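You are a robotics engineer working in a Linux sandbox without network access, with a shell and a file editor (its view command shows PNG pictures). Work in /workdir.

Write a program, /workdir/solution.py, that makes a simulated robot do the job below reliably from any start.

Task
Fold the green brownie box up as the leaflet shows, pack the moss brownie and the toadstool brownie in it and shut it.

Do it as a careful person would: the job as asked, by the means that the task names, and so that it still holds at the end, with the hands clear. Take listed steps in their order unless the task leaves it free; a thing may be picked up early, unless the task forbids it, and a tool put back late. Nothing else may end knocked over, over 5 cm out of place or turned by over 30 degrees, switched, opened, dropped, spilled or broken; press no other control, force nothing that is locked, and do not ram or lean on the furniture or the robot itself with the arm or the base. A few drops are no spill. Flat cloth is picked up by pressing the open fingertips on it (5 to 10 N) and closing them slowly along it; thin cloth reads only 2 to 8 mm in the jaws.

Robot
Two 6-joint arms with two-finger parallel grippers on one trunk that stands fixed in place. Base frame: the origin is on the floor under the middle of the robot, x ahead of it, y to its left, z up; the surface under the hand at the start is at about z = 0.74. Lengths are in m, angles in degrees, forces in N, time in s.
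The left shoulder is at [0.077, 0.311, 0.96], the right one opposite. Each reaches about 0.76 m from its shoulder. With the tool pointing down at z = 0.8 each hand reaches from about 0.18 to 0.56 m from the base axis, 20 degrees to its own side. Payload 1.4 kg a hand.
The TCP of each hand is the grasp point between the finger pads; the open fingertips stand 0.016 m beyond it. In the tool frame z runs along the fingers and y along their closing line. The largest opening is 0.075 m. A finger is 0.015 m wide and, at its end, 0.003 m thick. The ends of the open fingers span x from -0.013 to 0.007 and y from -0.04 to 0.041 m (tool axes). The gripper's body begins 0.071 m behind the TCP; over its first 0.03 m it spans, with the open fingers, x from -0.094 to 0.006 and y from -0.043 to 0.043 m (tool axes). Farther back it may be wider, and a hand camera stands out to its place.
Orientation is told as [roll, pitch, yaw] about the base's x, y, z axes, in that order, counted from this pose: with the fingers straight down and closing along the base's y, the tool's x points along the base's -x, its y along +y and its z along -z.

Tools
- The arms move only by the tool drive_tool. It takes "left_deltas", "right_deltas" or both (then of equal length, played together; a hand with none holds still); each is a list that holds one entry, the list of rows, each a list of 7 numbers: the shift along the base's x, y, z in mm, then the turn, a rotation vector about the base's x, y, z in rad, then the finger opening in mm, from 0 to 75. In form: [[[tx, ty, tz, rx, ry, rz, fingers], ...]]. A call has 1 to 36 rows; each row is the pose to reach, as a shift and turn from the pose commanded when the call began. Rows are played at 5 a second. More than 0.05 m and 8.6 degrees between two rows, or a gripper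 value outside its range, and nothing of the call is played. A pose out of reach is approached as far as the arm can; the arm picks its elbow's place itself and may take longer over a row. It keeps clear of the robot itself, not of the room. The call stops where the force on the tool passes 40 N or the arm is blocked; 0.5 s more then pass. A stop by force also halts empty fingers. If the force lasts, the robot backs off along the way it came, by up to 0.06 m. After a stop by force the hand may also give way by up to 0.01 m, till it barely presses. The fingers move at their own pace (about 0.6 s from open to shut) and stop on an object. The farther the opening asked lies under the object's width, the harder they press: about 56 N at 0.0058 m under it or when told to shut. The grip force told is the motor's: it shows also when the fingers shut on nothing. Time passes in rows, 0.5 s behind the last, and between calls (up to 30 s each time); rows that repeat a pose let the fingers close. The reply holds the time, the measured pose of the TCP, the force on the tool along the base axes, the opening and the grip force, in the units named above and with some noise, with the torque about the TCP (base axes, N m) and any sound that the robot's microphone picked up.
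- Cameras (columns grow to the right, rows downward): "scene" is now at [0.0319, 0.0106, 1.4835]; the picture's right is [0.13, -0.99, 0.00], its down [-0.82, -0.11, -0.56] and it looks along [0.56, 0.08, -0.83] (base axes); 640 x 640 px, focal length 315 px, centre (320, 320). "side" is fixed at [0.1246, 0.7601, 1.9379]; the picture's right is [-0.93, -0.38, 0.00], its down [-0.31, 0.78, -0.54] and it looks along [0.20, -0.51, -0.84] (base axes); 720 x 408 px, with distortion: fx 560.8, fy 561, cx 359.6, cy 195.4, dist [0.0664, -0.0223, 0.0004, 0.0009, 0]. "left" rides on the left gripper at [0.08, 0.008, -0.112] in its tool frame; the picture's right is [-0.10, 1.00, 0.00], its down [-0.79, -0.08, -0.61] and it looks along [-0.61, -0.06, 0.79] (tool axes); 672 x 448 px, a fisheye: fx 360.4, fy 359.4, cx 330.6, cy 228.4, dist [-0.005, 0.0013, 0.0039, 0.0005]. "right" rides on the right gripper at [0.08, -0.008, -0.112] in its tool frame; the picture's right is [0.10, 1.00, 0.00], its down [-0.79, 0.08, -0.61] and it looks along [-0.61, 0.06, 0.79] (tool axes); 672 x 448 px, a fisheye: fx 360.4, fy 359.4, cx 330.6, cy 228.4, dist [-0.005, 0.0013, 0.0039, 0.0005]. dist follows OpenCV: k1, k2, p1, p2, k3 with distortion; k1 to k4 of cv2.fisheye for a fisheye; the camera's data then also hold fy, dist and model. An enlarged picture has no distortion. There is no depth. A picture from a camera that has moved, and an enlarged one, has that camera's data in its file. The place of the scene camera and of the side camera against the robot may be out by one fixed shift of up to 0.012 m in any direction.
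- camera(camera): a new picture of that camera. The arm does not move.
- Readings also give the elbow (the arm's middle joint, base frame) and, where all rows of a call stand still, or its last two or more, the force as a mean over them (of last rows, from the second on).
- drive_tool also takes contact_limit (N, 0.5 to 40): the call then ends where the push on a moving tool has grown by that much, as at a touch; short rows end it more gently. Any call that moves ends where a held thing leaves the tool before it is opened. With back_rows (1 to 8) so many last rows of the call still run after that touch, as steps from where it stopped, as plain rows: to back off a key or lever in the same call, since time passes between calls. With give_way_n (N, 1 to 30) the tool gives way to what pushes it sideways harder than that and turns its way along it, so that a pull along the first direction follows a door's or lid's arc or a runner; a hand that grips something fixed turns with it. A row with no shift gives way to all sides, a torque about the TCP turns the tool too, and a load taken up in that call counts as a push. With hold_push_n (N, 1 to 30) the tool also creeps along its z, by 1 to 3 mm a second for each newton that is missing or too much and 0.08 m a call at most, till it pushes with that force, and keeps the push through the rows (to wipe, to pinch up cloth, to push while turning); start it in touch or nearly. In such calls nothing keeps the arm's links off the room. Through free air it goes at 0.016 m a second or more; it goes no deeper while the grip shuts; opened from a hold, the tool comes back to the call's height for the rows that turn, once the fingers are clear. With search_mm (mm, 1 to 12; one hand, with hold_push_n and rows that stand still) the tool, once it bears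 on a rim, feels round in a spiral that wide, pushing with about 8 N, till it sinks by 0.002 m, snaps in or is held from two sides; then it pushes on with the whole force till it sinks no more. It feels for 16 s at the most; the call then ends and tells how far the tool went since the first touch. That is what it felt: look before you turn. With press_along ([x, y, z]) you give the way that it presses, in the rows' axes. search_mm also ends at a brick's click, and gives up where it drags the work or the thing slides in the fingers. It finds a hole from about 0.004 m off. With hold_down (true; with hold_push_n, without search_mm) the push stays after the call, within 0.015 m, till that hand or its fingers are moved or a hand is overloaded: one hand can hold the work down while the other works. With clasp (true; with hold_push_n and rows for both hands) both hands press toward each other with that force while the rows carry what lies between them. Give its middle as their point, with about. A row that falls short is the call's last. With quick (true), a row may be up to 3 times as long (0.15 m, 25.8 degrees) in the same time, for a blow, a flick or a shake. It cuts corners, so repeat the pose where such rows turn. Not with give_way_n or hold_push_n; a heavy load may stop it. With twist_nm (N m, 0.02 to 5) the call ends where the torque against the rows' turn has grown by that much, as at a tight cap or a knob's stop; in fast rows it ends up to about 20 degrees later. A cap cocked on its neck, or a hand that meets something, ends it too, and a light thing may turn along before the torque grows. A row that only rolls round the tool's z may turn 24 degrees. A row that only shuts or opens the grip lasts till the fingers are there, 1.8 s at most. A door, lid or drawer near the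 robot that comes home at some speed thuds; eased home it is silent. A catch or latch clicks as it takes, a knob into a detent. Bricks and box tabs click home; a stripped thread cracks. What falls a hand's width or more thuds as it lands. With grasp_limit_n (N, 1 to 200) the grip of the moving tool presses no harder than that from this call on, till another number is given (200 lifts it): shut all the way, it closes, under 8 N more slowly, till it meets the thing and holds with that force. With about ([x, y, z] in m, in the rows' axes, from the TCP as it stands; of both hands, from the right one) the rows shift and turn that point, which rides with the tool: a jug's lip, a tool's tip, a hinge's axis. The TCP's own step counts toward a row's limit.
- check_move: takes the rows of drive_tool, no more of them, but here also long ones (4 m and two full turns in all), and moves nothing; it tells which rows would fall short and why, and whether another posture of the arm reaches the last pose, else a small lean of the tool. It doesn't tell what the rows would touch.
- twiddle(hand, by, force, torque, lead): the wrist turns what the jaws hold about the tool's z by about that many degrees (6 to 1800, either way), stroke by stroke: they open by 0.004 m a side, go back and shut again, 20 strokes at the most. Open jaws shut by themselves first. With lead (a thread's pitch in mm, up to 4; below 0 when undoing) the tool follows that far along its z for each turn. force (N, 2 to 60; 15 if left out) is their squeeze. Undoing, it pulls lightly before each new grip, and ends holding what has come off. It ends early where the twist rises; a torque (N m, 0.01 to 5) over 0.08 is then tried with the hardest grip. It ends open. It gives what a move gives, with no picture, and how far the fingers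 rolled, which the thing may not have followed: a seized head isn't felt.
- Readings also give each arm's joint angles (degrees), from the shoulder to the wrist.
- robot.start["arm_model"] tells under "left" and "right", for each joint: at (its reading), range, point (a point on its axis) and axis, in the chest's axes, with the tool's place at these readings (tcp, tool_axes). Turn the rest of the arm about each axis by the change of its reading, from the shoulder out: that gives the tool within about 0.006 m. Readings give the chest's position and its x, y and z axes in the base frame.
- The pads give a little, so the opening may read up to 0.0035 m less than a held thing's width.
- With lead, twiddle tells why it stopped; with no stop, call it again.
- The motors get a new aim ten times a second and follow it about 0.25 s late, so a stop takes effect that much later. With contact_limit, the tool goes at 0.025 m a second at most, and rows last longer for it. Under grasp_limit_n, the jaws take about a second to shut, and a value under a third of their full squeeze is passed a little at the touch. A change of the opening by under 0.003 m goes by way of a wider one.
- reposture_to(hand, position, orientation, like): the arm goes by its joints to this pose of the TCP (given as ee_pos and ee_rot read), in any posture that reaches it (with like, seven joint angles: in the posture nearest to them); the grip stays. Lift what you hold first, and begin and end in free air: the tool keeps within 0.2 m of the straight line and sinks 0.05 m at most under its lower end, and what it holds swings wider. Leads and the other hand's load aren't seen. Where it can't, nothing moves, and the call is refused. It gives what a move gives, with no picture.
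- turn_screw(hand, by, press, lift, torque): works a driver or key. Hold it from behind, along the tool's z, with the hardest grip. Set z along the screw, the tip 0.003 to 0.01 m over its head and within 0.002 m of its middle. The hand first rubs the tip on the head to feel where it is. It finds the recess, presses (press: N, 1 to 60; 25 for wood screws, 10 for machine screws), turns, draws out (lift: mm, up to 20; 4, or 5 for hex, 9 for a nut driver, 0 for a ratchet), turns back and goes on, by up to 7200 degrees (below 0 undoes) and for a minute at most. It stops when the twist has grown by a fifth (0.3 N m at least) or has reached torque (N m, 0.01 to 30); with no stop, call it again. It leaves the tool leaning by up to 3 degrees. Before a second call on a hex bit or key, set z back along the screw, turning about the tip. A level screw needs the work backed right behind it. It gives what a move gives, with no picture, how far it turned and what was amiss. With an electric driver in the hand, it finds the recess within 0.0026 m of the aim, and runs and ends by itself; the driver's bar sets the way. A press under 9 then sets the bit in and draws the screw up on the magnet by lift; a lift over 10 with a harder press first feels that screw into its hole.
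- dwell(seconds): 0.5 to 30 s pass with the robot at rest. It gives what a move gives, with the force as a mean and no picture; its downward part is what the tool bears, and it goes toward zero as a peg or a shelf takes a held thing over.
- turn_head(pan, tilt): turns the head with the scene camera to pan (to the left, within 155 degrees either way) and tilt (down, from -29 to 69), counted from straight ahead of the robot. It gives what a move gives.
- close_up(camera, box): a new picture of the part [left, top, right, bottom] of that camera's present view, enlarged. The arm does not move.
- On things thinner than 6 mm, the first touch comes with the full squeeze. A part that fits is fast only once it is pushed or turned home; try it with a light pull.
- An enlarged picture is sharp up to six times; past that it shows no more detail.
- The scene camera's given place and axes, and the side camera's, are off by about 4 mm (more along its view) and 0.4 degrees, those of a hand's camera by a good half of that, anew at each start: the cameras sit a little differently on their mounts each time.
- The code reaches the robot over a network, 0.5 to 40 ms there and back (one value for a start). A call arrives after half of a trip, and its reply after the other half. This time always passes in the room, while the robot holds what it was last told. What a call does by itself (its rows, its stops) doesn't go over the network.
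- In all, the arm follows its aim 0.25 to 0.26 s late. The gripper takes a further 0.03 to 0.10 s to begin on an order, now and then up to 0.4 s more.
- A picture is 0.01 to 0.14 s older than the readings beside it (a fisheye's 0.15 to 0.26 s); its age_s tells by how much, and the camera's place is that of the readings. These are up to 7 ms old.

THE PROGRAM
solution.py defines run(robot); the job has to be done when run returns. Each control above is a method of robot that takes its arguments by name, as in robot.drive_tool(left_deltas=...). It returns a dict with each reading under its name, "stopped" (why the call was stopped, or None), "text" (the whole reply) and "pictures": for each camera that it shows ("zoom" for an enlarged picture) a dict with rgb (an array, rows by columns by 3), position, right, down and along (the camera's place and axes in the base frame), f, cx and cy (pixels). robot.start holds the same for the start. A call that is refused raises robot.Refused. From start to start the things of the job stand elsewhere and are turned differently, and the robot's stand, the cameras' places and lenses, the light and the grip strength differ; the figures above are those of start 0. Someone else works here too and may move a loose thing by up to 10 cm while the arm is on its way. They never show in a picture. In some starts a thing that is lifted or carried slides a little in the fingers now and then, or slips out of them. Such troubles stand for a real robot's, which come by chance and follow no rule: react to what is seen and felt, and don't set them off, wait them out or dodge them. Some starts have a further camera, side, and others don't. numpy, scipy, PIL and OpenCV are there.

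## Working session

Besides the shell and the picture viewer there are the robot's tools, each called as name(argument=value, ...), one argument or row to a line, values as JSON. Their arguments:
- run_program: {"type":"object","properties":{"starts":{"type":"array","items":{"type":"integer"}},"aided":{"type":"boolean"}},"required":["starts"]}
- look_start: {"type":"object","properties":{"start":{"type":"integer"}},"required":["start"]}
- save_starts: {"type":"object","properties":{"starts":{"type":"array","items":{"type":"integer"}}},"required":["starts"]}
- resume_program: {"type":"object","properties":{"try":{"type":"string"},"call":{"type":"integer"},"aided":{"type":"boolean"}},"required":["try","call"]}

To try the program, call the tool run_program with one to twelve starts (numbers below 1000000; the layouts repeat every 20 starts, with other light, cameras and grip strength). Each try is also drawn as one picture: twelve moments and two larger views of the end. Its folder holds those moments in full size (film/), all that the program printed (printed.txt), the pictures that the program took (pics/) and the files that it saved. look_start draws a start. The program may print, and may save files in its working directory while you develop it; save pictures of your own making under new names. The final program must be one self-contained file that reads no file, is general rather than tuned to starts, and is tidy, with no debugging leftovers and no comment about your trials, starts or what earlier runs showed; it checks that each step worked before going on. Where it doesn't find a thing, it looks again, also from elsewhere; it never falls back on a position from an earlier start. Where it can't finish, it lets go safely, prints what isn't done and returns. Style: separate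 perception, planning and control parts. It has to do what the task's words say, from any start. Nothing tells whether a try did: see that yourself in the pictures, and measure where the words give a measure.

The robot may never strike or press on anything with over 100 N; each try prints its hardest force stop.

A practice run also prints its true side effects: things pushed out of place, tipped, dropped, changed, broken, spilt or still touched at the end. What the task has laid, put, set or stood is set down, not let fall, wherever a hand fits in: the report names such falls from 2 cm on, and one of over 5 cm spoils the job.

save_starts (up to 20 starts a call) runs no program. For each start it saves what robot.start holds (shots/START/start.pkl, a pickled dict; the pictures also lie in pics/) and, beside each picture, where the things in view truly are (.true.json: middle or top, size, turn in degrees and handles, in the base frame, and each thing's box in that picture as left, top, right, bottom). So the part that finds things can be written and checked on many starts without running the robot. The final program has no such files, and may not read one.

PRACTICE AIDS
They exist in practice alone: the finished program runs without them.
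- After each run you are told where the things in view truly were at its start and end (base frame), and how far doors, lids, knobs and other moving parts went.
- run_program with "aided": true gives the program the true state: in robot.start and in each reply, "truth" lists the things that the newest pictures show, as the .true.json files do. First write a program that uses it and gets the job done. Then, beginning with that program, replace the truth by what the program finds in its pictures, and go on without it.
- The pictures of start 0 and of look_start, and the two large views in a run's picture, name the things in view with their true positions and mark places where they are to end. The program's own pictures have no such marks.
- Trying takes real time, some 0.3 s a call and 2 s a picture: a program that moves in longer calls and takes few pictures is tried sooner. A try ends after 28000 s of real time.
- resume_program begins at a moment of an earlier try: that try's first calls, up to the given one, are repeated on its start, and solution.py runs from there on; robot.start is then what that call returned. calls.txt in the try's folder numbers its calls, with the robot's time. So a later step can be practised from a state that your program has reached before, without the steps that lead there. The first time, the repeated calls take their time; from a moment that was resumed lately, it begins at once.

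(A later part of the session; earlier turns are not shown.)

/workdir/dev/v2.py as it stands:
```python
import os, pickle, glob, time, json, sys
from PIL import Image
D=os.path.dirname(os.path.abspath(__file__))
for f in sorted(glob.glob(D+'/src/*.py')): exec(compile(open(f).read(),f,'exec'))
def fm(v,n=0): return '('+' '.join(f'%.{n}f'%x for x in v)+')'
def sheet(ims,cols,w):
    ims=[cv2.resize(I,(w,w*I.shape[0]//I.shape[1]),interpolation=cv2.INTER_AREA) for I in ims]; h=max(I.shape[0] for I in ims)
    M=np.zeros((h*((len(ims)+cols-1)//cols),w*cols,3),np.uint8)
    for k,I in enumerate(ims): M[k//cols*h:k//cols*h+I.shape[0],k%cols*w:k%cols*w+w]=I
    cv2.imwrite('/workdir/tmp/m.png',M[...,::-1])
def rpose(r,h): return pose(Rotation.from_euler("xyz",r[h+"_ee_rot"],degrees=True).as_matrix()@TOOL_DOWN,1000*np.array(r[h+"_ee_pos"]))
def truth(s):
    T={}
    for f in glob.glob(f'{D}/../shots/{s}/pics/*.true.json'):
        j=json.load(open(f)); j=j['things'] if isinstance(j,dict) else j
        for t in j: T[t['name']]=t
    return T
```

```bash
cd /workdir; cat dev/src/e_job.py
```

```text
# ====================================================== the job =======================================================

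class Job:
    EARS = ("near front ear", "far front ear", "far back ear", "near back ear")
    FRONT = ("front wall", "wall top", "inner wall")
    LID = ("back wall", "lid", "flap", "near wing", "far wing")
    CARRY = 115  # height at which a brownie clears the walls even if it hangs askew

    def __init__(self, robot):
        self.belief = Belief()
        self.arms = Arms(robot, self.belief)
        self.eyes = Eyes(self.arms, self.belief)
        self.pinning = set()    # hands that press the card onto the table
        self.tray_grip = None   # the left hand's pose in the card's frame while it holds the tray
        self.picked_at = None   # its pose where it took the brownie that it holds
        self.packed = set()
        self.lost, self.shut = True, False

    def stages(self):
        """What is to be done, in order: its name, its test, the step that does it, and the creases that this moves."""
        def folded(name, least, *later):  # once a later crease is folded there is no going back
            return lambda: self.angle(name) >= least or any(self.angle(crease) > 30 for crease in later)

        sides = [("near side", "far side"), ("far side", "near side")]
        return [
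            ("find the card", lambda: not self.lost, self.survey, ()),
            *[(f"loosen the {n}", folded(n, 6.5), partial(self.loosen_side, n), (n,)) for n in sides[0]],
            *[(f"fold the {n} up", folded(n, 88, *ears_of(n)), partial(self.fold_side, n), (n, *ears_of(n)))
              for n in sides[1]],
            *[(f"fold the {n} in", folded(n, 80, "front wall"), partial(self.fold_ear, n), (n, PANELS[n][0]))
              for n in self.EARS],
            ("roll the front wall over", lambda: self.angle(*self.FRONT) > 225, self.roll_wall, self.FRONT),
            ("click its tabs home", self.clicked, self.click_wall, self.FRONT),
            *[(f"fold the {n} up", partial(self.wing_is_up, n), partial(self.fold_wing, n), self.LID)
              for n in ("far wing", "near wing")],
            ("fold the flap up", folded("flap", 45), self.fold_flap, self.LID),
            *[(f"pack the {n}", partial(self.packed.__contains__, n), partial(self.pack, n), ()) for n in BERTHS],
            ("tuck the lid in", lambda: flap_inside(self.belief.angles), self.tuck_lid, self.LID[:3]),
            ("press the lid shut", lambda: self.shut, self.press_lid, self.LID[:3])]

    def run(self, tries=8):
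        stages, tried = self.stages(), Counter()
        while undone := [stage for stage in stages if not stage[1]()]:
            name, _, step, creases = undone[0]
            tried[name] += 1
            if tried[name] > tries:
                self.clear_off()
                print("Not done: " + "; ".join(stage[0] for stage in undone) + ".")
                return
            self.attempt(name, step, creases)
        print("The box is folded, packed and shut.")

    def attempt(self, name, step, creases):
        before = {crease: self.angle(crease) for crease in creases}
        if not self.lost:
            self.eyes.doubts = [before]
        try:
            step()
        except Stumble as trouble:
            print(f"Trying to {name}: {trouble}")
            self.recover(before)

    # ------------------------------------------------- common moves -------------------------------------------------

    def angle(self, *names):
        return sum(self.belief.angles[name] for name in names)

    def move(self, pace=30.0, spin=6.0, free=True, **paths):
        """As Arms.move, with the steps in the card's frame."""
        self.arms.move(pace, spin, free, **{h: [step.placed(self.belief.base) for step in path]
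                                            for h, path in paths.items()})

    def approach(self, hand, T, gap, height=110):
        """Goes to a pose by the card and looks whether the card is still there."""
        goal = self.belief.base @ T
        self.arms.travel(height, **{hand: (goal, gap)})
        self.eyes.look(hand)
        if apart(goal, self.belief.base @ T)[0] > 22:
            raise Stumble("the card has been moved")

    def lies_at(self, spot, distance=28, angle=8):
        return np.all(np.less(apart(self.belief.base, spot), (distance, angle)))

    def rise(self, hand, height, gap=None):
        T = self.arms.pose(hand)
        self.arms.move(free=False, **{hand: [Step(T, rows=4 if self.arms.loaded(hand) else 1),
                                             Step(leaned_within_reach(hand, lifted(T, height)), gap)]})
        self.pinning.discard(hand)

    def pin(self, hand, T, gap=0, force=18):
        """Presses the card onto the table with the fingertips."""
        self.approach(hand, lifted(T, 25), gap, 130)
        self.arms.reach(hand, self.belief.base @ lifted(T, 8), tolerance=3)
        self.move(free=False, **{hand: [Step(lifted(T, -4), rows=3)]})
        self.arms.press(hand, force, 8)
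        self.pinning.add(hand)
        self.belief.stir(3, 1)

    def grasp(self, hand, limit, widths=(0.8, 6)):
        if not widths[0] < self.arms.jaws(hand, 0, limit) < widths[1]:
            raise Stumble(f"the {hand} jaws closed to {self.arms.gap(hand):.1f} mm")

    def park(self, *hands):
        self.arms.travel(170, **{h: (parked(h), 75) for h in hands})

    def clear_off(self):
        """Sets down and lets go of whatever is held and takes both hands away."""
        def let_go(hand):
            self.arms.press(hand, 0)
            self.arms.jaws(hand, max(self.arms.gap(hand) + 15, 25))
            self.arms.move(free=False, **{hand: [Step(leaned_within_reach(hand, backed(self.arms.pose(hand), 55)))]})

        def put_back():
            self.arms.travel(self.CARRY, left=(lifted(self.picked_at, 20), None))
            self.arms.move(free=False, left=[Step(self.picked_at, rows=4)])

        moves = [partial(let_go, "right"), partial(let_go, "left"), partial(self.park, "right"),
                 partial(self.park, "left")]
        if self.picked_at is not None and self.arms.gap("left") > 33:
            moves.insert(1, put_back)
        if self.tray_grip is not None:
            moves.insert(1, partial(self.move_tray, (bearing(self.belief.base[:3, 0]), 0)))
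        for move in moves:
            with suppress(Stumble):
                move()
        self.tray_grip, self.picked_at, self.arms.carrying, self.pinning = None, None, False, set()

    def recover(self, before):
        """Lets go and finds out afresh how the card lies; `before` has the earlier angles of the creases worked on."""
        self.clear_off()
        if self.lost:
            return
        sprung = {name: lasting_fold(self.angle(name)) for name in before}
        self.eyes.doubts = [before, sprung, {name: (before[name] + sprung[name]) / 2 for name in before}]
        self.belief.stir(15, 6)
        self.belief.loosen(before, 10)
        for cameras in (("scene", *HANDS), ("scene",)):
            with suppress(Stumble):
                return self.eyes.look(*cameras)
        self.lost = True

    def survey(self):
        self.park(*HANDS)
        self.arms.wait(0.5)
        for hand in HANDS:
            self.eyes.view(hand)
        self.eyes.find_card()
        self.lost = False

    # --------------------------------------------------- the tray ---------------------------------------------------

    def drag_blank(self, spot, *tolerances):
        """Drags the blank under two fingertips to where the hands can work on it, unless it lies there."""
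        for _ in range(5):
            if self.lies_at(spot, *tolerances):
                return
            if "left" in self.pinning:
                self.rise("left", 100)
            self.pin("right", blank_presser(self.belief.base, spot, self.angle(*SIDE_PUSHER) < 45), 75, 14)
            grip = inv(self.belief.base) @ self.arms.pose("right")
            for stage in drag_stages(self.belief.base, spot, grip):
                self.arms.slide("right", stage, 14)
            lag = apply(self.arms.pose("right"), TIP) - apply(spot @ grip, TIP)
            self.belief.put(flattened(shift(*lag) @ spot), 12, 5)
            self.rise("right", 50)
            self.eyes.look("scene", "right")
        raise Stumble("the blank doesn't follow")

    def loosen_side(self, name):
        """Pinches a flat side between its rim and the base and rolls it, so that it stays a little off the table."""
        self.drag_blank(BLANK_SPOTS[name], 15, 5)
        self.approach("right", side_pinch(name, 25)[0], 75, 100)
        base, (down, outer) = self.belief.base, side_pinch(name, 1)
        axis = -PANELS[name][1][0] * base[:3, 1]
        self.arms.reach("right", base @ lifted(down, 8))
        self.move(right=[Step(down, rows=3), Step(lifted(down, -4), push=-18 * Z, at=outer, rows=7)])
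        moments = []
        for _ in range(16):  # roll on the outer tip till the inner one bears as well
            moments.append(self.arms.tip_moment("right") @ axis)
            if moments[-1] < max(moments) - 0.6:
                break
            self.arms.nudge("right", axis, 0.6)
        gap = self.arms.jaws("right", WALL - 12, 20, rows=1)
        T, inner = self.arms.pose("right"), outer * [1, -gap / 75, 1]
        self.arms.move(spin=8, right=[Step(about(apply(T, inner), axis, roll) @ T, push=-17 * Z, at=inner)
                                      for roll in (7, 14, 21, 28, 34)])
        self.arms.jaws("right", 75)
        self.rise("right", 60)
        self.belief.stir(7, 2)
        self.belief.expect({name: 8}, 5)
        self.eyes.look("scene", "right")

    def fold_side(self, name):
        """One hand holds the base down; a finger of the other bends the side over till it will stay upright."""
        hand, ears, first = SIDE_PUSHER[name], ears_of(name), self.angle(name) - 25 if self.angle(name) > 55 else 0
        self.drag_blank(BLANK_SPOTS["far side"], 20, 7)
        self.approach(hand, lifted(side_pusher(name, first, 50 if first else 76).T, 25), 75, 130)
        self.pin(OTHER[hand], BASE_HOLD[OTHER[hand]])
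        self.eyes.look(hand)
        if first:
            entry = [side_pusher(name, first)]
        else:
            self.arms.reach(hand, self.belief.base @ lifted(side_pusher(name, 0, 74).T, 6))
            self.arms.reach(hand, self.belief.base @ side_pusher(name, 1, 73).T)
            entry = [side_pusher(name, 2, 48, 3, 90)] * 4  # the rim has to bear on the finger to be taken along
        stroke = [side_pusher(name, angle, 50, 4, max(angle, 70)) for angle in np.linspace(first + 10, 140, 14)]
        self.move(8, free=False, **{hand: entry + stroke})
        for force in (10, 15):
            self.move(free=False, **{hand: [side_pusher(name, angle, 52, force * share, facing) for angle, share, facing
                                            in np.linspace((145, 0.6, 132), (165, 1, 147), 6)]})
            self.arms.wait(9)
            self.belief.stir(3, 1, 0.6)
            self.belief.expect({name: 152}, 10)
            self.belief.expect(dict.fromkeys(ears, -45), 30)
            self.eyes.look(hand, "scene", guesses=[{name: 160, **dict.fromkeys(ears, -74)},
                                                   {name: 140, **dict.fromkeys(ears, -10)}])
            if self.angle(name) < 100:
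                raise Stumble("the finger missed the side")
            if self.angle(name) > 151:
                break
        way_back = [side_pusher(name, angle, 54) for angle in np.linspace(155, 82, 6)]
        self.move(15, free=False, **{hand: way_back + [Step(lifted(way_back[-1].T, 50), 50)]})
        self.belief.expect({name: lasting_fold(self.angle(name))}, 4)
        self.belief.expect({ear: -lasting_fold(-self.angle(ear)) for ear in ears}, 12)
        self.rise(OTHER[hand], 110)
        self.belief.stir(4, 1.5)
        self.eyes.look(hand, "scene")

    def fold_ear(self, name, bend=152):
        """The left hand holds the blank down; the right takes the ear from above and turns it on its crease."""
        side = PANELS[name][0]
        self.drag_blank(BLANK_SPOTS["far side"])
        if "left" not in self.pinning:
            self.approach("right", at([0, -60, 130], leaning(0, -10)), 44, 130)
            self.pin("left", WALL_HOLD)

        def facing():
            return max(self.angle(name), 0 if name == "far front ear" else -12)

        def grip(depth):
            return ear_grip(name, self.angle(side), self.angle(name), depth, facing())

        self.approach("right", grip(-15), 44)
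        self.move(right=[Step(grip(20))])
        self.grasp("right", 30)
        first, lean = facing(), self.angle(side)
        self.move(spin=8, free=False, right=[Step(ear_grip(name, np.interp(a, [first, first + 30], [lean, 87]), a))
                                             for a in np.linspace(first, bend, 22)])
        self.arms.wait(8)
        self.move(spin=8, free=False, right=[Step(ear_grip(name, np.interp(a, [90, 120], [89, 87]), a))
                                             for a in np.linspace(bend, 90, 9)[1:]])
        self.arms.jaws("right", 24, rows=2)
        self.move(right=[Step(ear_grip(name, 89, 90, -30))])
        self.belief.stir(2.5, 1, 0.5)
        self.belief.expect({name: 88}, 6)
        self.belief.expect({side: 88}, 3)
        self.eyes.look("right")

    def roll_wall(self):
        """The right hand holds the tray by its near side while the left raises the front wall and rolls it over."""
        self.raise_wall()
        done = min(110, self.angle(*self.FRONT[1:]))
        self.move(7, 4, False, left=[wall_roller(roll, min(roll / 15, 6)) for roll in (45, 62, 78, 92, 106, 120)
                                     if roll > done])
        for force in (13, 20):  # the sides may lean in a little and have to be wedged apart
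            if self.above(wall_roller(120, 0).T) > 9:
                self.move(free=False, left=[wall_roller(120, force)] * 4)
        self.move(7, 4, False, left=[wall_roller(135, 5), wall_roller(150, 4)])
        self.belief.stir(3, 1.5, 0.7)
        self.belief.expect({"front wall": 90, "near side": 90, "far side": 90, **dict.fromkeys(self.EARS[:2], 90)}, 1.5)
        self.belief.expect({"wall top": 85, "inner wall": 65}, 10)
        if self.above(wall_roller(150, 0).T) > 18:
            raise Stumble("the inner wall didn't go over the ears")
        self.eyes.look("left", "scene")
        self.move(free=False, left=[Step(wall_grip(30), 24, rows=4)])
        self.arms.press("right", 0, 3)
        self.arms.jaws("right", 24, rows=2)
        self.move(right=[Step(backed(side_grip(28), 80))])
        self.belief.stir(4, 2, 0.6)

    def above(self, T):
        """How far the left hand has stayed above this pose."""
        return (self.arms.pose("left") - self.belief.base @ T)[2, 3]

    def raise_wall(self):
        """Tips the tray back to get a finger under the inner wall, raises the wall and slides the tray to its spot."""
< truncated lines 289-298 >
...ht", 200)
        grip = inv(self.belief.base) @ self.arms.pose("right")
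        tipped = about([0, -HALF, 0], X, 10 if flat else 0) @ grip
        self.move(free=False, right=[Step(tipped, rows=4)], left=[Step(shift(0, 32, 0) @ under.T, rows=4)])
        self.move(12, left=[under])
        self.move(free=False, right=[Step(grip, rows=3), Step(grip, push=-10 * Z, rows=4)])
        stroke = [wall_raiser(wall, roll, 2 if roll < 35 else 5) for wall in np.linspace(first, 86, 12)]
        self.move(14, free=False, left=stroke)
        stages = [blend(self.belief.base, tray_at(TRAY_YAW, 0), s) for s in np.linspace(0, 1, 12)]
        self.arms.move(free=False, right=[Step(B @ grip, push=-3 * Z) for B in stages],
                       left=[stroke[-1].placed(B) for B in stages])
        self.arms.press("right", 10)
        self.belief.put(flattened(self.arms.pose("right") @ inv(grip)), 5, 2.5, 0.7)
        self.belief.expect({"front wall": 85, **dict.fromkeys(self.FRONT[1:], max(roll, 12) / 2)}, 7)
        self.belief.loosen(("near side", *self.EARS[:2]), 3)
        self.eyes.look("scene", "left", "right")
        if self.angle("front wall") < 65:
            raise Stumble("the finger missed the wall")

    def clicked(self):
        return "click" in self.arms.heard

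    def click_wall(self):
        """Squeezes the rolled wall low down, presses on it and eases the grip, so that the tabs drop into the slots."""
        self.park("right")
        if apart(self.arms.pose("left"), self.belief.base @ wall_grip(30))[0] > 25:
            self.approach("left", wall_grip(80, 62), 56)
        else:
            self.eyes.look("left", "scene")
        self.move(free=False, left=[Step(wall_grip(30, 66), 44, rows=3), Step(wall_grip(10, 66), rows=4)])
        for _ in range(2):
            self.move(free=False, left=[Step(wall_grip(10), 30, rows=3)])
            self.grasp("left", 200, (3, 16))
            self.move(free=False, left=[Step(wall_grip(12), rows=4)])
            self.arms.press("left", 12)
            for limit in (20, 8, 5):
                if not self.clicked():
                    self.arms.jaws("left", 0, limit, rows=4)
            self.arms.press("left", 0, 3)
            if self.clicked():
                break
        self.belief.stir(5, 2)
        self.belief.expect({"wall top": 80, "inner wall": 98}, 10)
        if not self.clicked():  # the wall springs open, and narrow jaws would lift the tray by it
            self.move(free=False, left=[Step(wall_grip(20, 70), 75, rows=5), Step(wall_grip(78, 76), rows=4)])
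            raise Stumble("the tabs didn't click")
        self.arms.move(free=False, left=[Step(self.arms.pose("left"), 30, rows=4)])
        self.move(left=[Step(wall_grip(78), 36)])
        self.eyes.look("left", "scene")

    # ---------------------------------------------------- the lid ---------------------------------------------------

    def take_tray(self, grip=wall_grip(22)):
        if apart(self.arms.pose("left"), lifted(self.belief.base @ grip, 56))[0] > 20:
            self.approach("left", lifted(grip, 56), 36)
        self.move(left=[Step(lifted(grip, 56), 36), Step(grip)])
        self.grasp("left", 25, (5, 14))
        self.belief.stir(3, 1.5)
        self.eyes.look("left")
        self.tray_grip = inv(self.belief.base) @ self.arms.pose("left")

    def release_tray(self):
        if self.tray_grip is not None:
            self.arms.press("left", 0, 3)
            self.arms.jaws("left", 30, rows=2)
            self.tray_grip = None
            self.rise("left", 62)
            self.belief.stir(4, 2)

    def restore_tray(self):
        """Slides the tray back to its spot if it has been moved."""
        spot = tray_at(TRAY_YAW, 0)
        if not self.lies_at(spot):
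            grips = [wall_grip(26, x=x, tilt=tilt) for x, tilt in ((-10, 18), (-30, 30), (-40, 42), (20, 12), (40, 0))]
            self.take_tray(handiest("left", grips, (self.belief.base, self.belief.base, spot)))
            self.move_tray((TRAY_YAW, 0))
            self.release_tray()
            self.eyes.look("left", "scene")

    def hold_tray(self):
        if self.tray_grip is None:
            self.restore_tray()
            self.take_tray()

    def tray_step(self, yaw, tilt):
        return Step(tray_at(yaw, tilt) @ self.tray_grip, push=-4 * Z)

    def move_tray(self, *places):
        """Takes the held tray through these (yaw, tilt)."""
        self.arms.move(spin=5, free=False, left=[self.tray_step(*place) for place in places])
        self.note_tray(places[-1][1])

    def note_tray(self, tilt):
        if self.arms.gap("left") < 3:
            self.tray_grip = None
            raise Stumble("the tray slipped out of the left hand")
        base = self.arms.pose("left") @ inv(self.tray_grip)
        self.belief.put(base if tilt else flattened(base), 4, 2, 2.5 if tilt else 0.5)

    def take_lid_part(self, grip, gap):
        """Takes a wing or the flap, at the pose grip(), from behind the lid with the right hand."""
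        self.eyes.look("scene", "left")
        self.arms.swing("right", [backed(self.belief.base @ grip(), 70)], gap)
        self.eyes.look("right")
        self.arms.reach("right", backed(self.belief.base @ grip(), 35), tolerance=4)
        self.move(15, right=[Step(grip())])
        self.grasp("right", 200)

    def leave_lid_part(self):
        self.arms.jaws("right", 30, rows=2)
        self.arms.move(right=[Step(backed(self.arms.pose("right"), 55))])
        self.eyes.look("scene", "right")
        self.arms.move(right=[Step(backed(self.arms.pose("right"), 30))])

    def wing_is_up(self, name):
        return self.angle(name) >= 88 or flap_inside(self.belief.angles)

    def fold_wing(self, name, bend=159):
        """With the tray tipped forward the lid hangs in the air, and the right hand can take a wing and turn it."""
        def lead(*states):  # each is the tray's tilt and the angles of back wall, lid and wing
            states = between(states)
            grips = [tray_at(WING_YAW, tilt) @ wing_grip(name, {"back wall": wall, "lid": lid, name: wing})
                     for tilt, wall, lid, wing in states]
            self.arms.move(45, 9, False, left=[self.tray_step(WING_YAW, tilt) for tilt in states[:, 0]],
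                           right=[Step(T) for T in grips])

        self.hold_tray()
        flat = self.angle("back wall") < 25
        tilt = 45 if flat else max(0, 60 - self.angle("back wall", "lid"))
        ahead = backed(tray_at(WING_YAW, tilt) @ wing_grip(name, self.belief.angles), 85)
        self.arms.swing("right", [ahead], 50)
        if flat:
            self.move_tray((-5, 0), (-5, 20), (-12, 35), (-25, 45), (WING_YAW, 45))
        else:
            self.move_tray((WING_YAW, tilt))
        self.belief.loosen(("back wall", "lid"), 2)
        self.take_lid_part(lambda: wing_grip(name, self.belief.angles), 50)
        state = (tilt, self.angle("back wall"), self.angle("lid"), self.angle(name))
        if flat:
            lead(state, (0, 60, 4, 10), (0, 101, -11, 10))
            self.arms.wait(6)
            state = (0, 101, -11, 10)
        if name == "far wing":
            bent, end = (0, 68, 4, bend), (15, 48, 2, 93)
            lead(state, (0, 68, 4, max(80, state[3])), bent)
        else:
            bent, end = (*state[:3], bend), (*state[:3], 93)
            lead(state, bent)
        self.arms.wait(12)
        lead(bent, end)
        self.note_tray(end[0])
        self.belief.expect({name: 93, "back wall": 40 if flat else self.angle("back wall")}, 6)
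        self.belief.loosen(("lid", "flap"), 3)
        self.leave_lid_part()

    def fold_flap(self, bend=100):
        """Folds the flap only part of the way: its spring is what will hold the lid shut."""
        def lead(*states):
            self.move(spin=8, free=False, right=[Step(flap_grip(dict(zip(self.LID, s)))) for s in between(states)])

        self.hold_tray()
        self.move_tray((bearing(self.belief.base[:3, 0]), 0), (TRAY_YAW, 0))
        self.belief.loosen(("back wall", "lid"), 2)
        self.take_lid_part(lambda: flap_grip(self.belief.angles), 60)
        wall, lid, flap = (self.angle(name) for name in self.LID[:3])
        lead((wall, lid, flap), (wall + 4, lid - 4, bend))
        self.arms.wait(6)
        lead((wall + 4, lid - 4, bend), (wall, lid, 56))
        self.note_tray(0)
        self.belief.expect({"flap": 56}, 6)
        self.belief.loosen(("back wall", "lid"), 2)
        self.leave_lid_part()

    # ---------------------------------------------- packing and shutting --------------------------------------------

    def pack(self, name):
        self.release_tray()
        self.restore_tray()
        self.park(*HANDS)
        self.eyes.look("scene")
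        brownie = self.eyes.find_brownie(name)
        if not self.lies_well(brownie):
            self.carry(name, brownie)
            self.park("left")
            self.belief.stir(3, 1.5)
            self.eyes.look("scene")
            brownie = self.eyes.find_brownie(name)
        if self.lies_well(brownie):
            self.packed.add(name)

    def lies_well(self, brownie):
        """Whether it lies in the tray and leaves room for the wings and the flap."""
        corners = apply(inv(self.belief.base) @ brownie, block((-0.5, 0.5), (-0.5, 0.5), (0,)) * BROWNIE)
        return np.abs(corners[:, 0]).max() < 63 and -HALF < corners[:, 1].min() and corners[:, 1].max() < 50

    def carry(self, name, brownie):
        opening = 60 if in_tray(self.belief.base, brownie) else 72
        for _ in range(3):
            brownie, tilt, roll = brownie_pick(brownie)
            self.arms.travel(110, left=(lifted(brownie_grip(brownie, tilt, roll), 40), opening))
            self.arms.wait(0.5)
            expected, brownie = brownie, self.eyes.measure_brownie(self.eyes.view("left"), name, brownie, 110)
            if brownie is None:
                raise Stumble(f"the {name} isn't under the hand")
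            distance, angle = apart(expected, brownie)
            if distance < 15 and angle < 10:
                break
        grip = brownie_grip(brownie, tilt, roll)
        self.arms.reach("left", lifted(grip, 20))
        self.arms.move(free=False, left=[Step(grip, rows=3)])
        self.grasp("left", 10, (33, 54))
        berth = brownie_grip(BERTHS[name], tilt, roll)
        self.picked_at, self.arms.carrying = grip, True
        for _ in range(3):
            over = self.belief.base @ lifted(berth, 90)
            self.arms.travel(self.CARRY, left=(over, None))
            self.eyes.look("left")
            if self.arms.gap("left") < 30:
                raise Stumble(f"the {name} slipped out of the hand")
            if apart(over, self.belief.base @ lifted(berth, 90))[0] < 8:
                break
        self.arms.reach("left", self.belief.base @ lifted(berth, 26))
        self.move(free=False, left=[Step(lifted(berth, 0.5), rows=4)])
        self.picked_at, self.arms.carrying = None, False
        self.arms.jaws("left", 56)
        self.move(15, left=[Step(lifted(berth, 30)), Step(lifted(berth, 80))])

    def lid_angle(self):
        return self.angle("back wall", "lid")

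    def tuck_lid(self):
        """The right hand swings the lid forward against the left, which then tucks the flap in."""
        self.release_tray()
        self.restore_tray()
        self.approach("left", fence(92), 0)
        self.move(left=[Step(fence(74.5))])
        behind = lid_pusher(min(50, self.angle("back wall") + self.angle("lid") / 3), 0, 20, 30, 22).T
        way = [upper_tip_at(-260, 220, 70, 1, 30, 15), upper_tip_at(-250, 100, 35, 1, 30, 15), behind]
        self.arms.swing("right", [self.belief.base @ T for T in way], 30)
        self.move(free=False, right=[lid_pusher(*state, force=2) for state in LID_RAISE])
        self.move(left=[Step(fence(115)), flap_pusher(115, 150)])
        self.belief.stir(5, 3, 0.5)
        self.belief.expect({"back wall": 89}, 3)
        self.belief.expect({"lid": 55}, 8)
        self.eyes.look("scene", "left", "right")
        if self.lid_angle() < 132:
            raise Stumble("the wings didn't go in")
        self.tuck_flap()
        self.move(free=False, right=[lid_pusher(90, 64, 46, 52, 2, force=2)])
        self.move(free=False, left=[flap_pusher(95, 90)])
        self.belief.stir(4, 2, 0.5)
        self.belief.expect({"back wall": 88}, 3)
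        self.belief.expect({"lid": 75, "flap": 97}, 8)
        self.eyes.look("scene", "left", guesses=[{"lid": 75, "flap": 58}])
        if not flap_inside(self.belief.angles):
            raise Stumble("the flap didn't go in")
        self.move(left=[flap_pusher(95, 150), Step(lid_presser(135))])

    def tuck_flap(self):
        """Swings the flap in over the front wall, sees that it is far enough in, and takes it down behind the wall."""
        def short_of(step):
            return (step.T - inv(self.belief.base) @ self.arms.pose("left"))[:3, 3] * [0, 1, 1]

        above, *swing, swung = flap_swing(self.belief.angles)
        self.move(left=[above])
        self.move(12, free=False, left=swing)
        lead = np.zeros(3)  # the arm and the tray both give way
        for step, lid in ((swung, self.angle("lid")), (FLAP_POISED, 63)):
            for _ in range(4):
                self.move(8, free=False, left=[step.placed(shift(*lead))])
                lead += 0.7 * short_of(step)
                self.belief.stir(3, 1.5, 0.5)
                self.belief.expect({"back wall": 89}, 2)
                self.belief.expect({"lid": lid, "flap": 106}, 8)
                self.eyes.look("scene", "left", guesses=[{"flap": 58}])
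                if self.angle("flap") < 75:
                    raise Stumble("the finger slipped off the flap")
                if short_of(step)[1] > -3.5:
                    break
        for _ in range(3):
            self.move(8, free=False, left=[FLAP_HOME.placed(shift(*lead))])
            if short_of(FLAP_HOME)[2] > -5:
                break
            lead += 0.7 * short_of(FLAP_HOME)

    def press_lid(self):
        """Presses the lid home and holds it till its crease has given."""
        if apart(self.arms.pose("left"), self.belief.base @ lid_presser(135))[0] > 25:
            self.approach("left", lid_presser(135), 0, 170)
        self.move(free=False, left=[Step(lid_presser(66), rows=10), Step(lid_presser(65), push=-8 * Z, rows=5)])
        if self.above(lid_presser(65)) > 2:
            self.arms.press("left", 15)
        self.arms.move(free=False, right=[Step(backed(self.arms.pose("right"), 60))])
        self.arms.wait(15)
        self.rise("left", 55)
        self.park(*HANDS)
        self.arms.wait(5)
        self.belief.stir(4, 2)
        self.belief.expect({"back wall": 89, "lid": 88, "flap": 91}, 5)
        self.eyes.look("scene", guesses=[{"lid": 72, "flap": 99}, {"back wall": 52, "lid": 48, "flap": 60}])
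        self.shut = self.lid_angle() > 174 and flap_inside(self.belief.angles)


def run(robot):
    Job(robot).run()
```

```bash
cd /workdir; cat dev/src/d_control.py; sed -n 286,300p dev/src/e_job.py
```

```text
# ====================================================== control =======================================================

class Arms:
    """Drives the soft arms to true poses: makes up for their errors, their friction and their give under load."""
    STIFFNESS = np.radians([70.0, 70.0, 70.0, 25.0, 10.0, 10.0])  # N m for a degree of lag
    DEAD_BAND = np.array([0.35, 1.2, 1.0, 0.9, 0.8, 0.7])         # lag with which a joint comes to rest
    MOST_LAG, MOST_OFFSET = 9.0, 105.0                            # beyond these the robot takes the arm for blocked
    FLEX = 7.0                                                    # by which dragging fingertips trail their reading

    def __init__(self, robot, belief):
        self.robot, self.belief, self.reading = robot, belief, robot.start
        self.aim = {h: self.read(h) for h in HANDS}
        self.opening = {h: self.gap(h) for h in HANDS}
        self.push = {h: np.zeros(3) for h in HANDS}
        self.band = {h: {1: self.DEAD_BAND.copy(), -1: -self.DEAD_BAND} for h in HANDS}
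        self.heard, self.carrying = "", False

    def call(self, name, **arguments):
        try:
            reply = getattr(self.robot, name)(**arguments)
        except self.robot.Refused as refusal:
            raise Stumble(f"{name} was refused: {refusal}") from refusal
        if "left_ee_pos" in reply:
            self.reading = reply
        self.heard += str(reply.get("heard", ""))
        return reply

    def wait(self, seconds):
        self.call("dwell", seconds=seconds)

    def read(self, hand):
        R = Rotation.from_euler("xyz", self.reading[hand + "_ee_rot"], degrees=True).as_matrix() @ TOOL_DOWN
        return pose(R, 1000 * np.array(self.reading[hand + "_ee_pos"]))

    def joints(self, hand):
        return inverse_kinematics(hand, self.read(hand))

    def pose(self, hand):
        return tool_pose(hand, self.joints(hand) + self.belief.joint_errors(hand))

    def gap(self, hand):
        return 1000 * self.reading[hand + "_finger_gap"]

    def force(self, hand):
        return np.array(self.reading[hand + "_contact_force"])

    def tip_moment(self, hand):
        return np.array(self.reading[hand + "_moment"]) - np.cross(self.read(hand)[:3, :3] @ TIP, self.force(hand)) / 1000

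    def loaded(self, hand):
        return np.linalg.norm(self.push[hand]) > 5

    def move(self, pace=30.0, spin=6.0, free=True, **paths):
        """Plays each hand's steps, at most `pace` mm and `spin` degrees a row; `free` says that it touches nothing."""
        planned = {h: self._rows(h, steps, pace, spin) for h, steps in paths.items()}
        before = {h: self.joints(h) for h in paths}
        self._play({h: rows + rows[-1:] for h, (rows, _) in planned.items()})
        for h, (_, way) in planned.items():
            if free and not self.push[h].any():
                self._learn_friction(h, way, before[h])

    def reach(self, hand, T, gap=None, tolerance=2.0):
        """Moves through free air, and again while the fingertips are off by more than the tolerance."""
        for _ in range(3):
            self.move(**{hand: [Step(T, gap)]})
            if np.linalg.norm(apply(self.pose(hand), TIP) - apply(T, TIP)) < tolerance:
                return

    def travel(self, height, **goals):
        """goals: hand -> (pose, opening)."""
        self.move(46, 8.2, **{h: route(h, self.pose(h), T, height, gap) for h, (T, gap) in goals.items()})

    def swing(self, hand, poses, gap=None):
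        self.move(46, 8.2, **{hand: [Step(T, gap) for T in joint_path(hand, [self.pose(hand), *poses])]})

    def press(self, hand, force, rows=4):
        """Presses straight down from where the hand is; with no force it takes the load off."""
        self.move(free=False, **{hand: [Step(self.pose(hand), push=-force * Z, rows=rows)]})

    def slide(self, hand, goal, force):
        """Slides to the goal while it presses down; leads the aim on till the friction gives."""
        way = (goal - self.pose(hand))[:3, 3] * [1, 1, 0]
        way /= np.linalg.norm(way)
        push, goal = force * (0.45 * way - Z), shift(*self.FLEX * way) @ goal
        aim = goal
        self.move(15, **{hand: [Step(self.pose(hand), push=push), Step(aim, push=push)]})
        for _ in range(4):
            short = (apply(goal, TIP) - apply(self.pose(hand), TIP)) * [1, 1, 0]
            if short @ way < 5:
                break
            aim = shift(*short) @ aim
            self.move(15, **{hand: [Step(aim, push=push, rows=2)]})

    def nudge(self, hand, axis, degrees):
        """Turns the aim about the fingertips, whatever the load."""
        self._play({hand: [(about(apply(self.aim[hand], TIP), axis, degrees) @ self.aim[hand], self.opening[hand])]})

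    def jaws(self, hand, gap, limit=None, rows=3):
        self._play({hand: [(self.aim[hand], gap)] * rows}, **({"grasp_limit_n": limit} if limit else {}))
        return self.gap(hand)

    def _rows(self, hand, steps, pace, spin):
        """The aims for the steps, and the way that each joint goes last."""
        T, gap, push, rest = self.pose(hand), self.opening[hand], self.push[hand], self.joints(hand)
        low, high = self.band[hand][-1], self.band[hand][1]
        lead = np.clip(inverse_kinematics(hand, self.aim[hand]) - rest, low, high) * (not push.any())
        rows, way = [], np.zeros(6)
        for step in steps:
            count = int(np.ceil(max(step.rows, *np.divide(apart(T, step.T), [pace, spin]))))
            end_gap = gap if step.gap is None else step.gap
            for s in np.arange(1, count + 1) / count:
                here = blend(T, step.T, s)
                q = inverse_kinematics(hand, here) - self.belief.joint_errors(hand)
                moves = np.abs(q - rest) > 0.12
                way = np.where(moves, np.sign(q - rest), way)
                lead = np.where(moves, np.where(q > rest, high, low), lead)
                rest = np.where(moves, q, rest)
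                lag = joint_torques(hand, q, push + (step.push - push) * s, apply(here, step.at)) / self.STIFFNESS
                offset = apart(here, tool_pose(hand, q + lag))[0]
                lag /= max(1.0, abs(lag[1]) / self.MOST_LAG, offset / self.MOST_OFFSET)
                rows.append((tool_pose(hand, q + lead + lag), gap + (end_gap - gap) * s))
            T, gap, push = step.T, end_gap, step.push
        self.push[hand] = push
        return rows, way

    def _learn_friction(self, hand, way, before):
        q = self.joints(hand)
        lag = inverse_kinematics(hand, self.aim[hand]) - q
        for j in np.flatnonzero(way):
            side = int(way[j])
            band = self.band[hand][side]
            if abs(q[j] - before[j]) > 0.12 or side * lag[j] > side * band[j]:
                band[j] += 0.6 * (side * np.clip(side * lag[j], 0, 2.2 * self.DEAD_BAND[j]) - band[j])

    def _play(self, rows, **options):
        timeline = []
        for k in range(max(map(len, rows.values()))):
            timeline += self._bridged({h: r[min(k, len(r) - 1)] for h, r in rows.items()}, timeline and timeline[-1])
        while timeline:
            chunk, timeline = timeline[:36], timeline[36:]
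            wanted = {h: (self.aim[h], self.opening[h]) for h in HANDS}
            deltas = {h + "_deltas": [[self._delta(h, *row[h]) for row in chunk]] for h in chunk[0]}
            reply = self.call("drive_tool", **deltas, **options)
            cut = reply["stopped"] or next((f"{key}: {reply[key]}" for key in reply if "out of reach" in key), None)
            for h in chunk[0]:
                self.aim[h], self.opening[h] = chunk[-1][h]
            if not cut:
                continue
            self.aim = {h: self.read(h) for h in HANDS}
            row = re.search(r"row (\d+)", cut)
            if self.carrying or not row or "held thing left" not in cut:
                self.push = {h: np.zeros(3) for h in HANDS}
                self.opening.update({h: self.gap(h) for h in chunk[0] if self.opening[h] > self.gap(h)})
                raise Stumble(cut)
            rest = [{**wanted, **later} for later in chunk[int(row.group(1)) - 1:] + timeline]
            timeline = self._bridged(rest[0]) + rest[1:]

    def _bridged(self, row, start=None):
        """The row, cut up into as many as the robot takes."""
        start = start or {h: (self.aim[h], self.opening[h]) for h in row}
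        spans = np.array([apart(start[h][0], row[h][0]) for h in row])
        parts = int(np.ceil(max(1, (spans / [48.0, 8.3]).max())))
        return [{h: (blend(start[h][0], row[h][0], i / parts), row[h][1]) for h in row} for i in range(1, parts + 1)]

    def _delta(self, hand, T, gap):
        A = self.aim[hand]
        return [float(n) for n in (*T[:3, 3] - A[:3, 3], *rotvec(T[:3, :3] @ A[:3, :3].T), np.clip(gap, 0, 75))]

    def raise_wall(self):
        """Tips the tray back to get a finger under the inner wall, raises the wall and slides the tray to its spot."""
        first, roll = max(14, self.angle("front wall") - 10), self.angle(*self.FRONT[1:])
        flat, under = first < 15, wall_raiser(first, roll)
        if flat:
            self.drag_blank(BLANK_SPOTS["far side"])
        if "left" in self.pinning:
            self.rise("left", 40)
        self.approach("right", side_grip(-15), 36)
        self.approach("left", shift(0, 35, 15) @ under.T, under.gap, 60 if flat else 150)
        self.move(right=[Step(side_grip(28))])
        self.grasp("right", 200)
        grip = inv(self.belief.base) @ self.arms.pose("right")
        tipped = about([0, -HALF, 0], X, 10 if flat else 0) @ grip
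```

```bash
cd /workdir; cat dev/calls.py dev/tru.py dev/ov.py dev/t12.py | head -120; ls runs/053_start105; cat dev/debug.py | head -120
```

```text
# calls.py RUN a b: per call the true tip in the card frame (by the belief at the next view), aim lead, gap, force
from ov import *
r=sys.argv[1]; L=load(r); a,b=int(sys.argv[2]),int(sys.argv[3])
for n,name,k,rep,wh in L['calls']:
    if not a<=n<=b or name in('camera','close_up'): continue
    w=[w for w in L['views'] if w['n']<=n] or L['views'][:1]; B=belief_of(w[-1]['after']); o=''
    for h in HANDS:
        if h+'_deltas' in k:
            T=inv(B.base)@tool_pose(h,inverse_kinematics(h,rpose(rep,h))+B.joint_errors(h))
            o+=' %s[%d] tip%s z%s y%s g%.1f F%s M%s'%(h[0],len(k[h+'_deltas'][0]),fm(apply(T,TIP),1),fm(T[:3,2],2),fm(T[:3,1],2),rep[h+'_finger_gap']*1000,fm(B.base[:3,:3].T@rep[h+'_contact_force']),fm(B.base[:3,:3].T@rep[h+'_moment'],2))
    print(n,wh.split('>')[0].split(':')[-1],name[:5],o,rep.get('heard',''),(rep.get('stopped') or '')[:60])
# tru.py RUN n1,n2: true angles at these views
from ov import *
def ab(n): return {'near wing':'nw','far wing':'fw','front wall':'F','wall top':'T','inner wall':'I','back wall':'B'}.get(n) or ''.join(w[0] for w in n.split())
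if __name__=='__main__':
  L=load(sys.argv[1])
  for n in map(int,sys.argv[2].split(',')):
    B,ang,o=L['all'][n]['truth']; print(n,'' if B is None else fm(B[:3,3])+'%.0f t%.0f'%(bearing(B[:3,0]),np.degrees(np.arccos(B[2,2]))),' '.join('%s=%.1f'%(ab(k),v) for k,v in ang.items() if abs(v)>.5))
# ov.py RUN n1,n2,.. [cols] [width] [raw]: logged views with the fitted borders (yellow found, red not), guess in blue
from v2 import *
def rundir(r): return sorted(glob.glob(f'{D}/../runs/{r}*'))[0]
def load(r): return pickle.load(open(rundir(r)+'/log.pkl','rb'))
def getview(r,L,n):
    a=L['all'][n]; fs=sorted(glob.glob(f'{rundir(r)}/pics/*.png'),key=lambda x:int(os.path.basename(x).split('_')[0])); f=fs[sorted(L['all']).index(n)-len(L['all'])]
    return View(a['camera'],{**a['pic'],'rgb':np.array(Image.open(f).convert('RGB'))},*a['args'])
def belief_of(s):
    b=Belief(); b.x,b.P,b.base=s[0].copy(),s[1].copy(),s[2].copy(); return b
def frames_of(b,v): return np.array(list(panel_poses(inv(b.camera(v))@b.base,b.angles).values()))
def overlay(v,after=None,before=None,text=''):
    I=v.picture['rgb'].astype(float); I=255*np.clip(I/np.percentile(I,99),0,1)**.8
    if after is not None: I[v.clear==0]*=[.8,.8,1]
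    I=np.uint8(I).copy(); slope=np.float32(np.dstack(np.gradient(v.green)[::-1]))
    if before is not None:
        for p in green_borders(v,before)[2]: cv2.circle(I,tuple(np.int32(p.round())),1,(0,80,255),-1)
    if after is not None:
        pn,pt,px,n=green_borders(v,after)
        if len(px):
            o=np.arange(-2,3)-.7; ok=(-(sample(slope,px[:,None]+o[:,None]*n[:,None])*n[:,None]).sum(2)).sum(1)>.3
            for p,k in zip(px,ok): cv2.circle(I,tuple(np.int32(p.round())),2,(255,255,0) if k else (255,0,0),-1)
    cv2.putText(I,text,(4,22),0,.7,(255,0,255),2); return I
if __name__=='__main__':
    r=sys.argv[1]; L=load(r); ims=[]; A=sys.argv[3:]+[None]*3
    for n in map(int,sys.argv[2].split(',')):
        v=getview(r,L,n); w=[w for w in L['views'] if w['n']==n]
        ims.append(overlay(v,frames_of(belief_of(w[0]['after']),v),frames_of(belief_of(w[0]['before']),v),str(n)) if w and not A[2] else overlay(v,text=str(n)))
    sheet(ims,int(A[0] or 3),int(A[1] or 500))
# t12.py RUN..: hand-camera pictures of carried brownies
from ov import *
ims=[]
for r in sys.argv[1:]:
    L=load(r)
    for w in L['views']:
        if 'carry' in w['where'] and w['camera']=='left':
            v=getview(r,L,w['n']); I=overlay(v,text=r[-7:]+' %d'%w['n'])[20:330,170:500]; ims.append(I)
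            t=[t for t in w['truth'][2].values() if t['centre'][2]>.77]
            T=tool_pose('left',inverse_kinematics('left',v.tool)+w['after'][0][:6])
            off=(w['after'][2]-w['truth'][0])[:3,3] if w['truth'][0] is not None else 0
            print(r,w['n'],'gap %.1f'%w['args'][1]['left'],[(x['name'][:4],fm(apply(inv(T),np.array(x['centre'])*1000+off)),x['tilt']) for x in t])
sheet(ims,6,260)
calls.txt
film
film.png
log.pkl
log.txt
pics
printed.txt
solution.py


# ---- development only ----
import pickle, base64, traceback, sys, time, copy
def fm(v,n=0): return '('+' '.join(f'%.{n}f'%x for x in v)+')'
def ab(n): return {'near wing':'nw','far wing':'fw','front wall':'F','wall top':'T','inner wall':'I','back wall':'B'}.get(n) or ''.join(w[0] for w in n.split())
class Spy:
    def __init__(s,robot,n): s.r=robot; s.start=robot.start; s.n=n; s.Refused=robot.Refused; s.truth=[]; s.tn=-1; s.calls=[]; s.t=0
    def __getattr__(s,name):
        def f(**k):
            r=getattr(s.r,name)(**k); s.n+=1; s.t=r.get('clock',s.t)
            if 'heard' in r: log('  heard',r['heard'])
            if r.get('stopped'): log('  stopped',r['stopped'][:150])
            t=r.get('truth')
            if t and r.get('pictures'): s.truth=t['things'] if isinstance(t,dict) else t; s.tn=s.n
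            s.calls.append((s.n,name,k,{a:b for a,b in r.items() if a not in('pictures','truth','text')},where()))
            return r
        return f
def where():
    f=sys._getframe(); o=[]
    while f:
        if isinstance(f.f_locals.get('self'),Job) and f.f_code.co_name not in('run','attempt','move','<lambda>'): o.append('%s:%d'%(f.f_code.co_name,f.f_lineno))
        f=f.f_back
    return '>'.join(o[::-1])
def log(*a): LOG.write('%d %ds '%(SPY.n,SPY.t)+' '.join(map(str,a))+'\n'); LOG.flush()
def true_state():
    B,ang,oth=None,{},{}
    for t in SPY.truth:
        if t['name']=='green brownie box':
            R=turn(Z,t['yaw']-180)@turn(X,-t['tilt']); B=pose(R,np.array(t['centre'])*1000-R[:,2]*1.5)
        elif t['name'].startswith('green') and 'now' in t:
            n=t['name'][18:].replace('left','far').replace('right','near').replace('lid w','w').replace('lid f','f')
            if n in CREASES: ang[n]=t['now']
        elif t['name'].endswith(' brownie'): oth[t['name']]=t
    return B,ang,oth
_absorb=Belief.absorb
TRIALS=[]
def absorb(s,view,loaded):
    before=copy.deepcopy((s.x,s.P,s.base)); a0=s.angles; b0=s.base; t=time.process_time(); fit=_absorb(s,view,loaded); t=time.process_time()-t
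    B,ang,_=view.truth; a=s.angles; sd=np.sqrt(np.diag(s.P)); sa=dict(zip(CREASES,sd[s.PARTS['creases']]))
    e='' if B is None else 'err%s%+.1f t%.0f/%.0f'%(fm((s.base-B)[:3,3]),(bearing(s.base[:3,0])-bearing(B[:3,0])+180)%360-180,np.degrees(np.arccos(min(1,s.base[2,2]))),np.degrees(np.arccos(B[2,2])))
    ch=' '.join('%s=%.0f~%.0f%s'%(ab(n),a[n],sa[n],'/%.0f'%ang[n] if n in ang else '') for n in CREASES if (abs(a[n]-a0[n])>1.5 or abs(a[n]-ang.get(n,a[n]))>2.5 or sa[n]>3.5) and not (n in('wall top','inner wall') and a['wall top']+a['inner wall']>174))
    line=(' #%d'%view.n,view.camera[0].upper(),'ok' if fit.convincing() else 'NO','%d*%.2f'%(len(fit.found),fit.found.mean() if len(fit.found) else 0),'%s%.0f'%(fm(s.base[:2,3]),bearing(s.base[:3,0])),'mv%.0f'%apart(b0,s.base)[0],e,ch)
    TRIALS.append((s,fit,line,dict(n=view.n,camera=view.camera,args=view.args,pic={k:v for k,v in view.picture.items() if k!='rgb'},before=before,after=copy.deepcopy((s.x,s.P,s.base)),loaded=loaded,truth=view.truth,ok=fit.convincing(),where=where(),cpu=t)))
    return fit
Belief.absorb=absorb
_likeliest=Eyes._likeliest
def likeliest(s,rivals,views):
    TRIALS.clear(); w,fits=_likeliest(s,rivals,views); sc={}
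    for b,fit,line,rec in TRIALS:
        sc[id(b)]=sc.get(id(b),0)+(fit.score if len(fit.found) else 0)
        if b is w: log(*line); VIEWS.append(rec)
    if len(sc)>1: log('  rivals',' '.join(('[%.0f]' if k==id(w) else '%.0f')%v for k,v in sc.items()),'' if next(iter(sc))==id(w) else 'OTHER')
    return w,fits
Eyes._likeliest=likeliest
_view=Eyes._view
def view_(s,camera,picture,tint=None):
    v=_view(s,camera,picture,tint); v.n=SPY.n; v.truth=true_state(); v.args=({h:s.arms.read(h) for h in HANDS},{h:s.arms.gap(h) for h in HANDS},tint)
    ALL[v.n]=dict(camera=camera,args=v.args,pic={k:x for k,x in picture.items() if k!='rgb'},truth=v.truth,things=SPY.truth,x=s.belief.x.copy(),base=s.belief.base); return v
Eyes._view=view_
_look=Eyes.look
def look(s,*c,**k):
    log('look',where(),' '.join('%s g%.0f F%s'%(h[0],s.arms.gap(h),fm(s.arms.force(h))) for h in HANDS if s.arms.loaded(h) or s.arms.opening[h]==0)); return _look(s,*c,**k)
Eyes.look=look
_sf=Belief.sight_fingertips
def sf(s,view,gap):
    o=_sf(s,view,gap); log('  mount',view.camera,o,fm(s.x[s.PARTS[view.camera][6:]],1)); return o
Belief.sight_fingertips=sf
_mb=Eyes.measure_brownie
def mb(s,view,name,*a,**k):
    T=_mb(s,view,name,*a,**k); t=view.truth[2].get(name)
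    log(' #%d'%view.n,name,None if T is None else fm(T[:3,3])+'%.0f'%(bearing(T[:3,0])%180),'true',t and fm(np.array(t['centre'])*1000-[0,0,10])+'%.0f t%d'%(t['yaw']%180,t['tilt'])); return T
Eyes.measure_brownie=mb
_jaws=Arms.jaws
def jaws(s,hand,gap,limit=None,rows=3):
    g0=s.gap(hand); g=_jaws(s,hand,gap,limit,rows); log('  jaws',hand,'%.1f->%.1f (%.0f,%s)'%(g0,g,gap,limit)); return g
Arms.jaws=jaws
def dump(): pickle.dump(dict(views=VIEWS,states=STATES,calls=SPY.calls,all=ALL),open('log.pkl','wb'))
class Halt(BaseException): pass
_attempt=Job.attempt
def attempt(s,name,step,creases):
    if any(u in name for u in UNTIL) or SPY.t-T0>CAP: raise Halt
    v=s.eyes.overview
    STATES[SPY.n]=copy.deepcopy(dict(n=SPY.n,name=name,belief=s.belief.__dict__,arms={k:x for k,x in s.arms.__dict__.items() if k not in('robot','belief','reading')},job={k:x for k,x in s.__dict__.items() if k not in('belief','arms','eyes')},eyes={k:x for k,x in s.eyes.__dict__.items() if k not in('belief','arms','overview')},overview=v and (v.frame,v.tint,{k:x for k,x in v.picture.items() if k!='rgb'})))
    log('==',name); _attempt(s,name,step,creases); dump()
    log('=> ',' '.join('%s=%.0f'%(ab(n),a) for n,a in s.belief.angles.items() if abs(a)>2))
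Job.attempt=attempt
_recover=Job.recover
def recover(s,*a):
    global TROUBLES
    log('!!',''.join(traceback.format_exception_only(*sys.exc_info()[:2])).strip()[:200],[f.name+':%d'%f.lineno for f in traceback.extract_tb(sys.exc_info()[2])][1:4]); TROUBLES+=1
    if TROUBLES>MAXT: raise Halt
    return _recover(s,*a)
Job.recover=recover
def run(robot):
    global LOG,SPY,VIEWS,STATES,ALL,TROUBLES,T0
    T0=robot.start.get("clock",0)
    st=pickle.loads(base64.b64decode(STATE)) if STATE else None
    LOG=open('log.txt','w'); SPY=Spy(robot,st['n'] if st else 0); VIEWS=[]; STATES={}; ALL={}; TROUBLES=0
    job=Job(SPY)
    if st:
        job.belief.__dict__.update(st['belief']); job.arms.__dict__.update(st['arms']); job.__dict__.update(st['job']); job.eyes.__dict__.update(st['eyes'])
        if st['overview']:
            v=job.eyes.overview=View.__new__(View); v.frame,v.tint,v.picture=st['overview']; v.green=np.zeros((640,640)); v.camera='scene'; v.tool=None
    try: job.run()
    except Halt: print('halted')
    except Exception: log(traceback.format_exc()); print(traceback.format_exc()[-600:])
    log('end', 'left',fm(job.belief.joint_errors('left'),1),'right',fm(job.belief.joint_errors('right'),1)); dump()
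```

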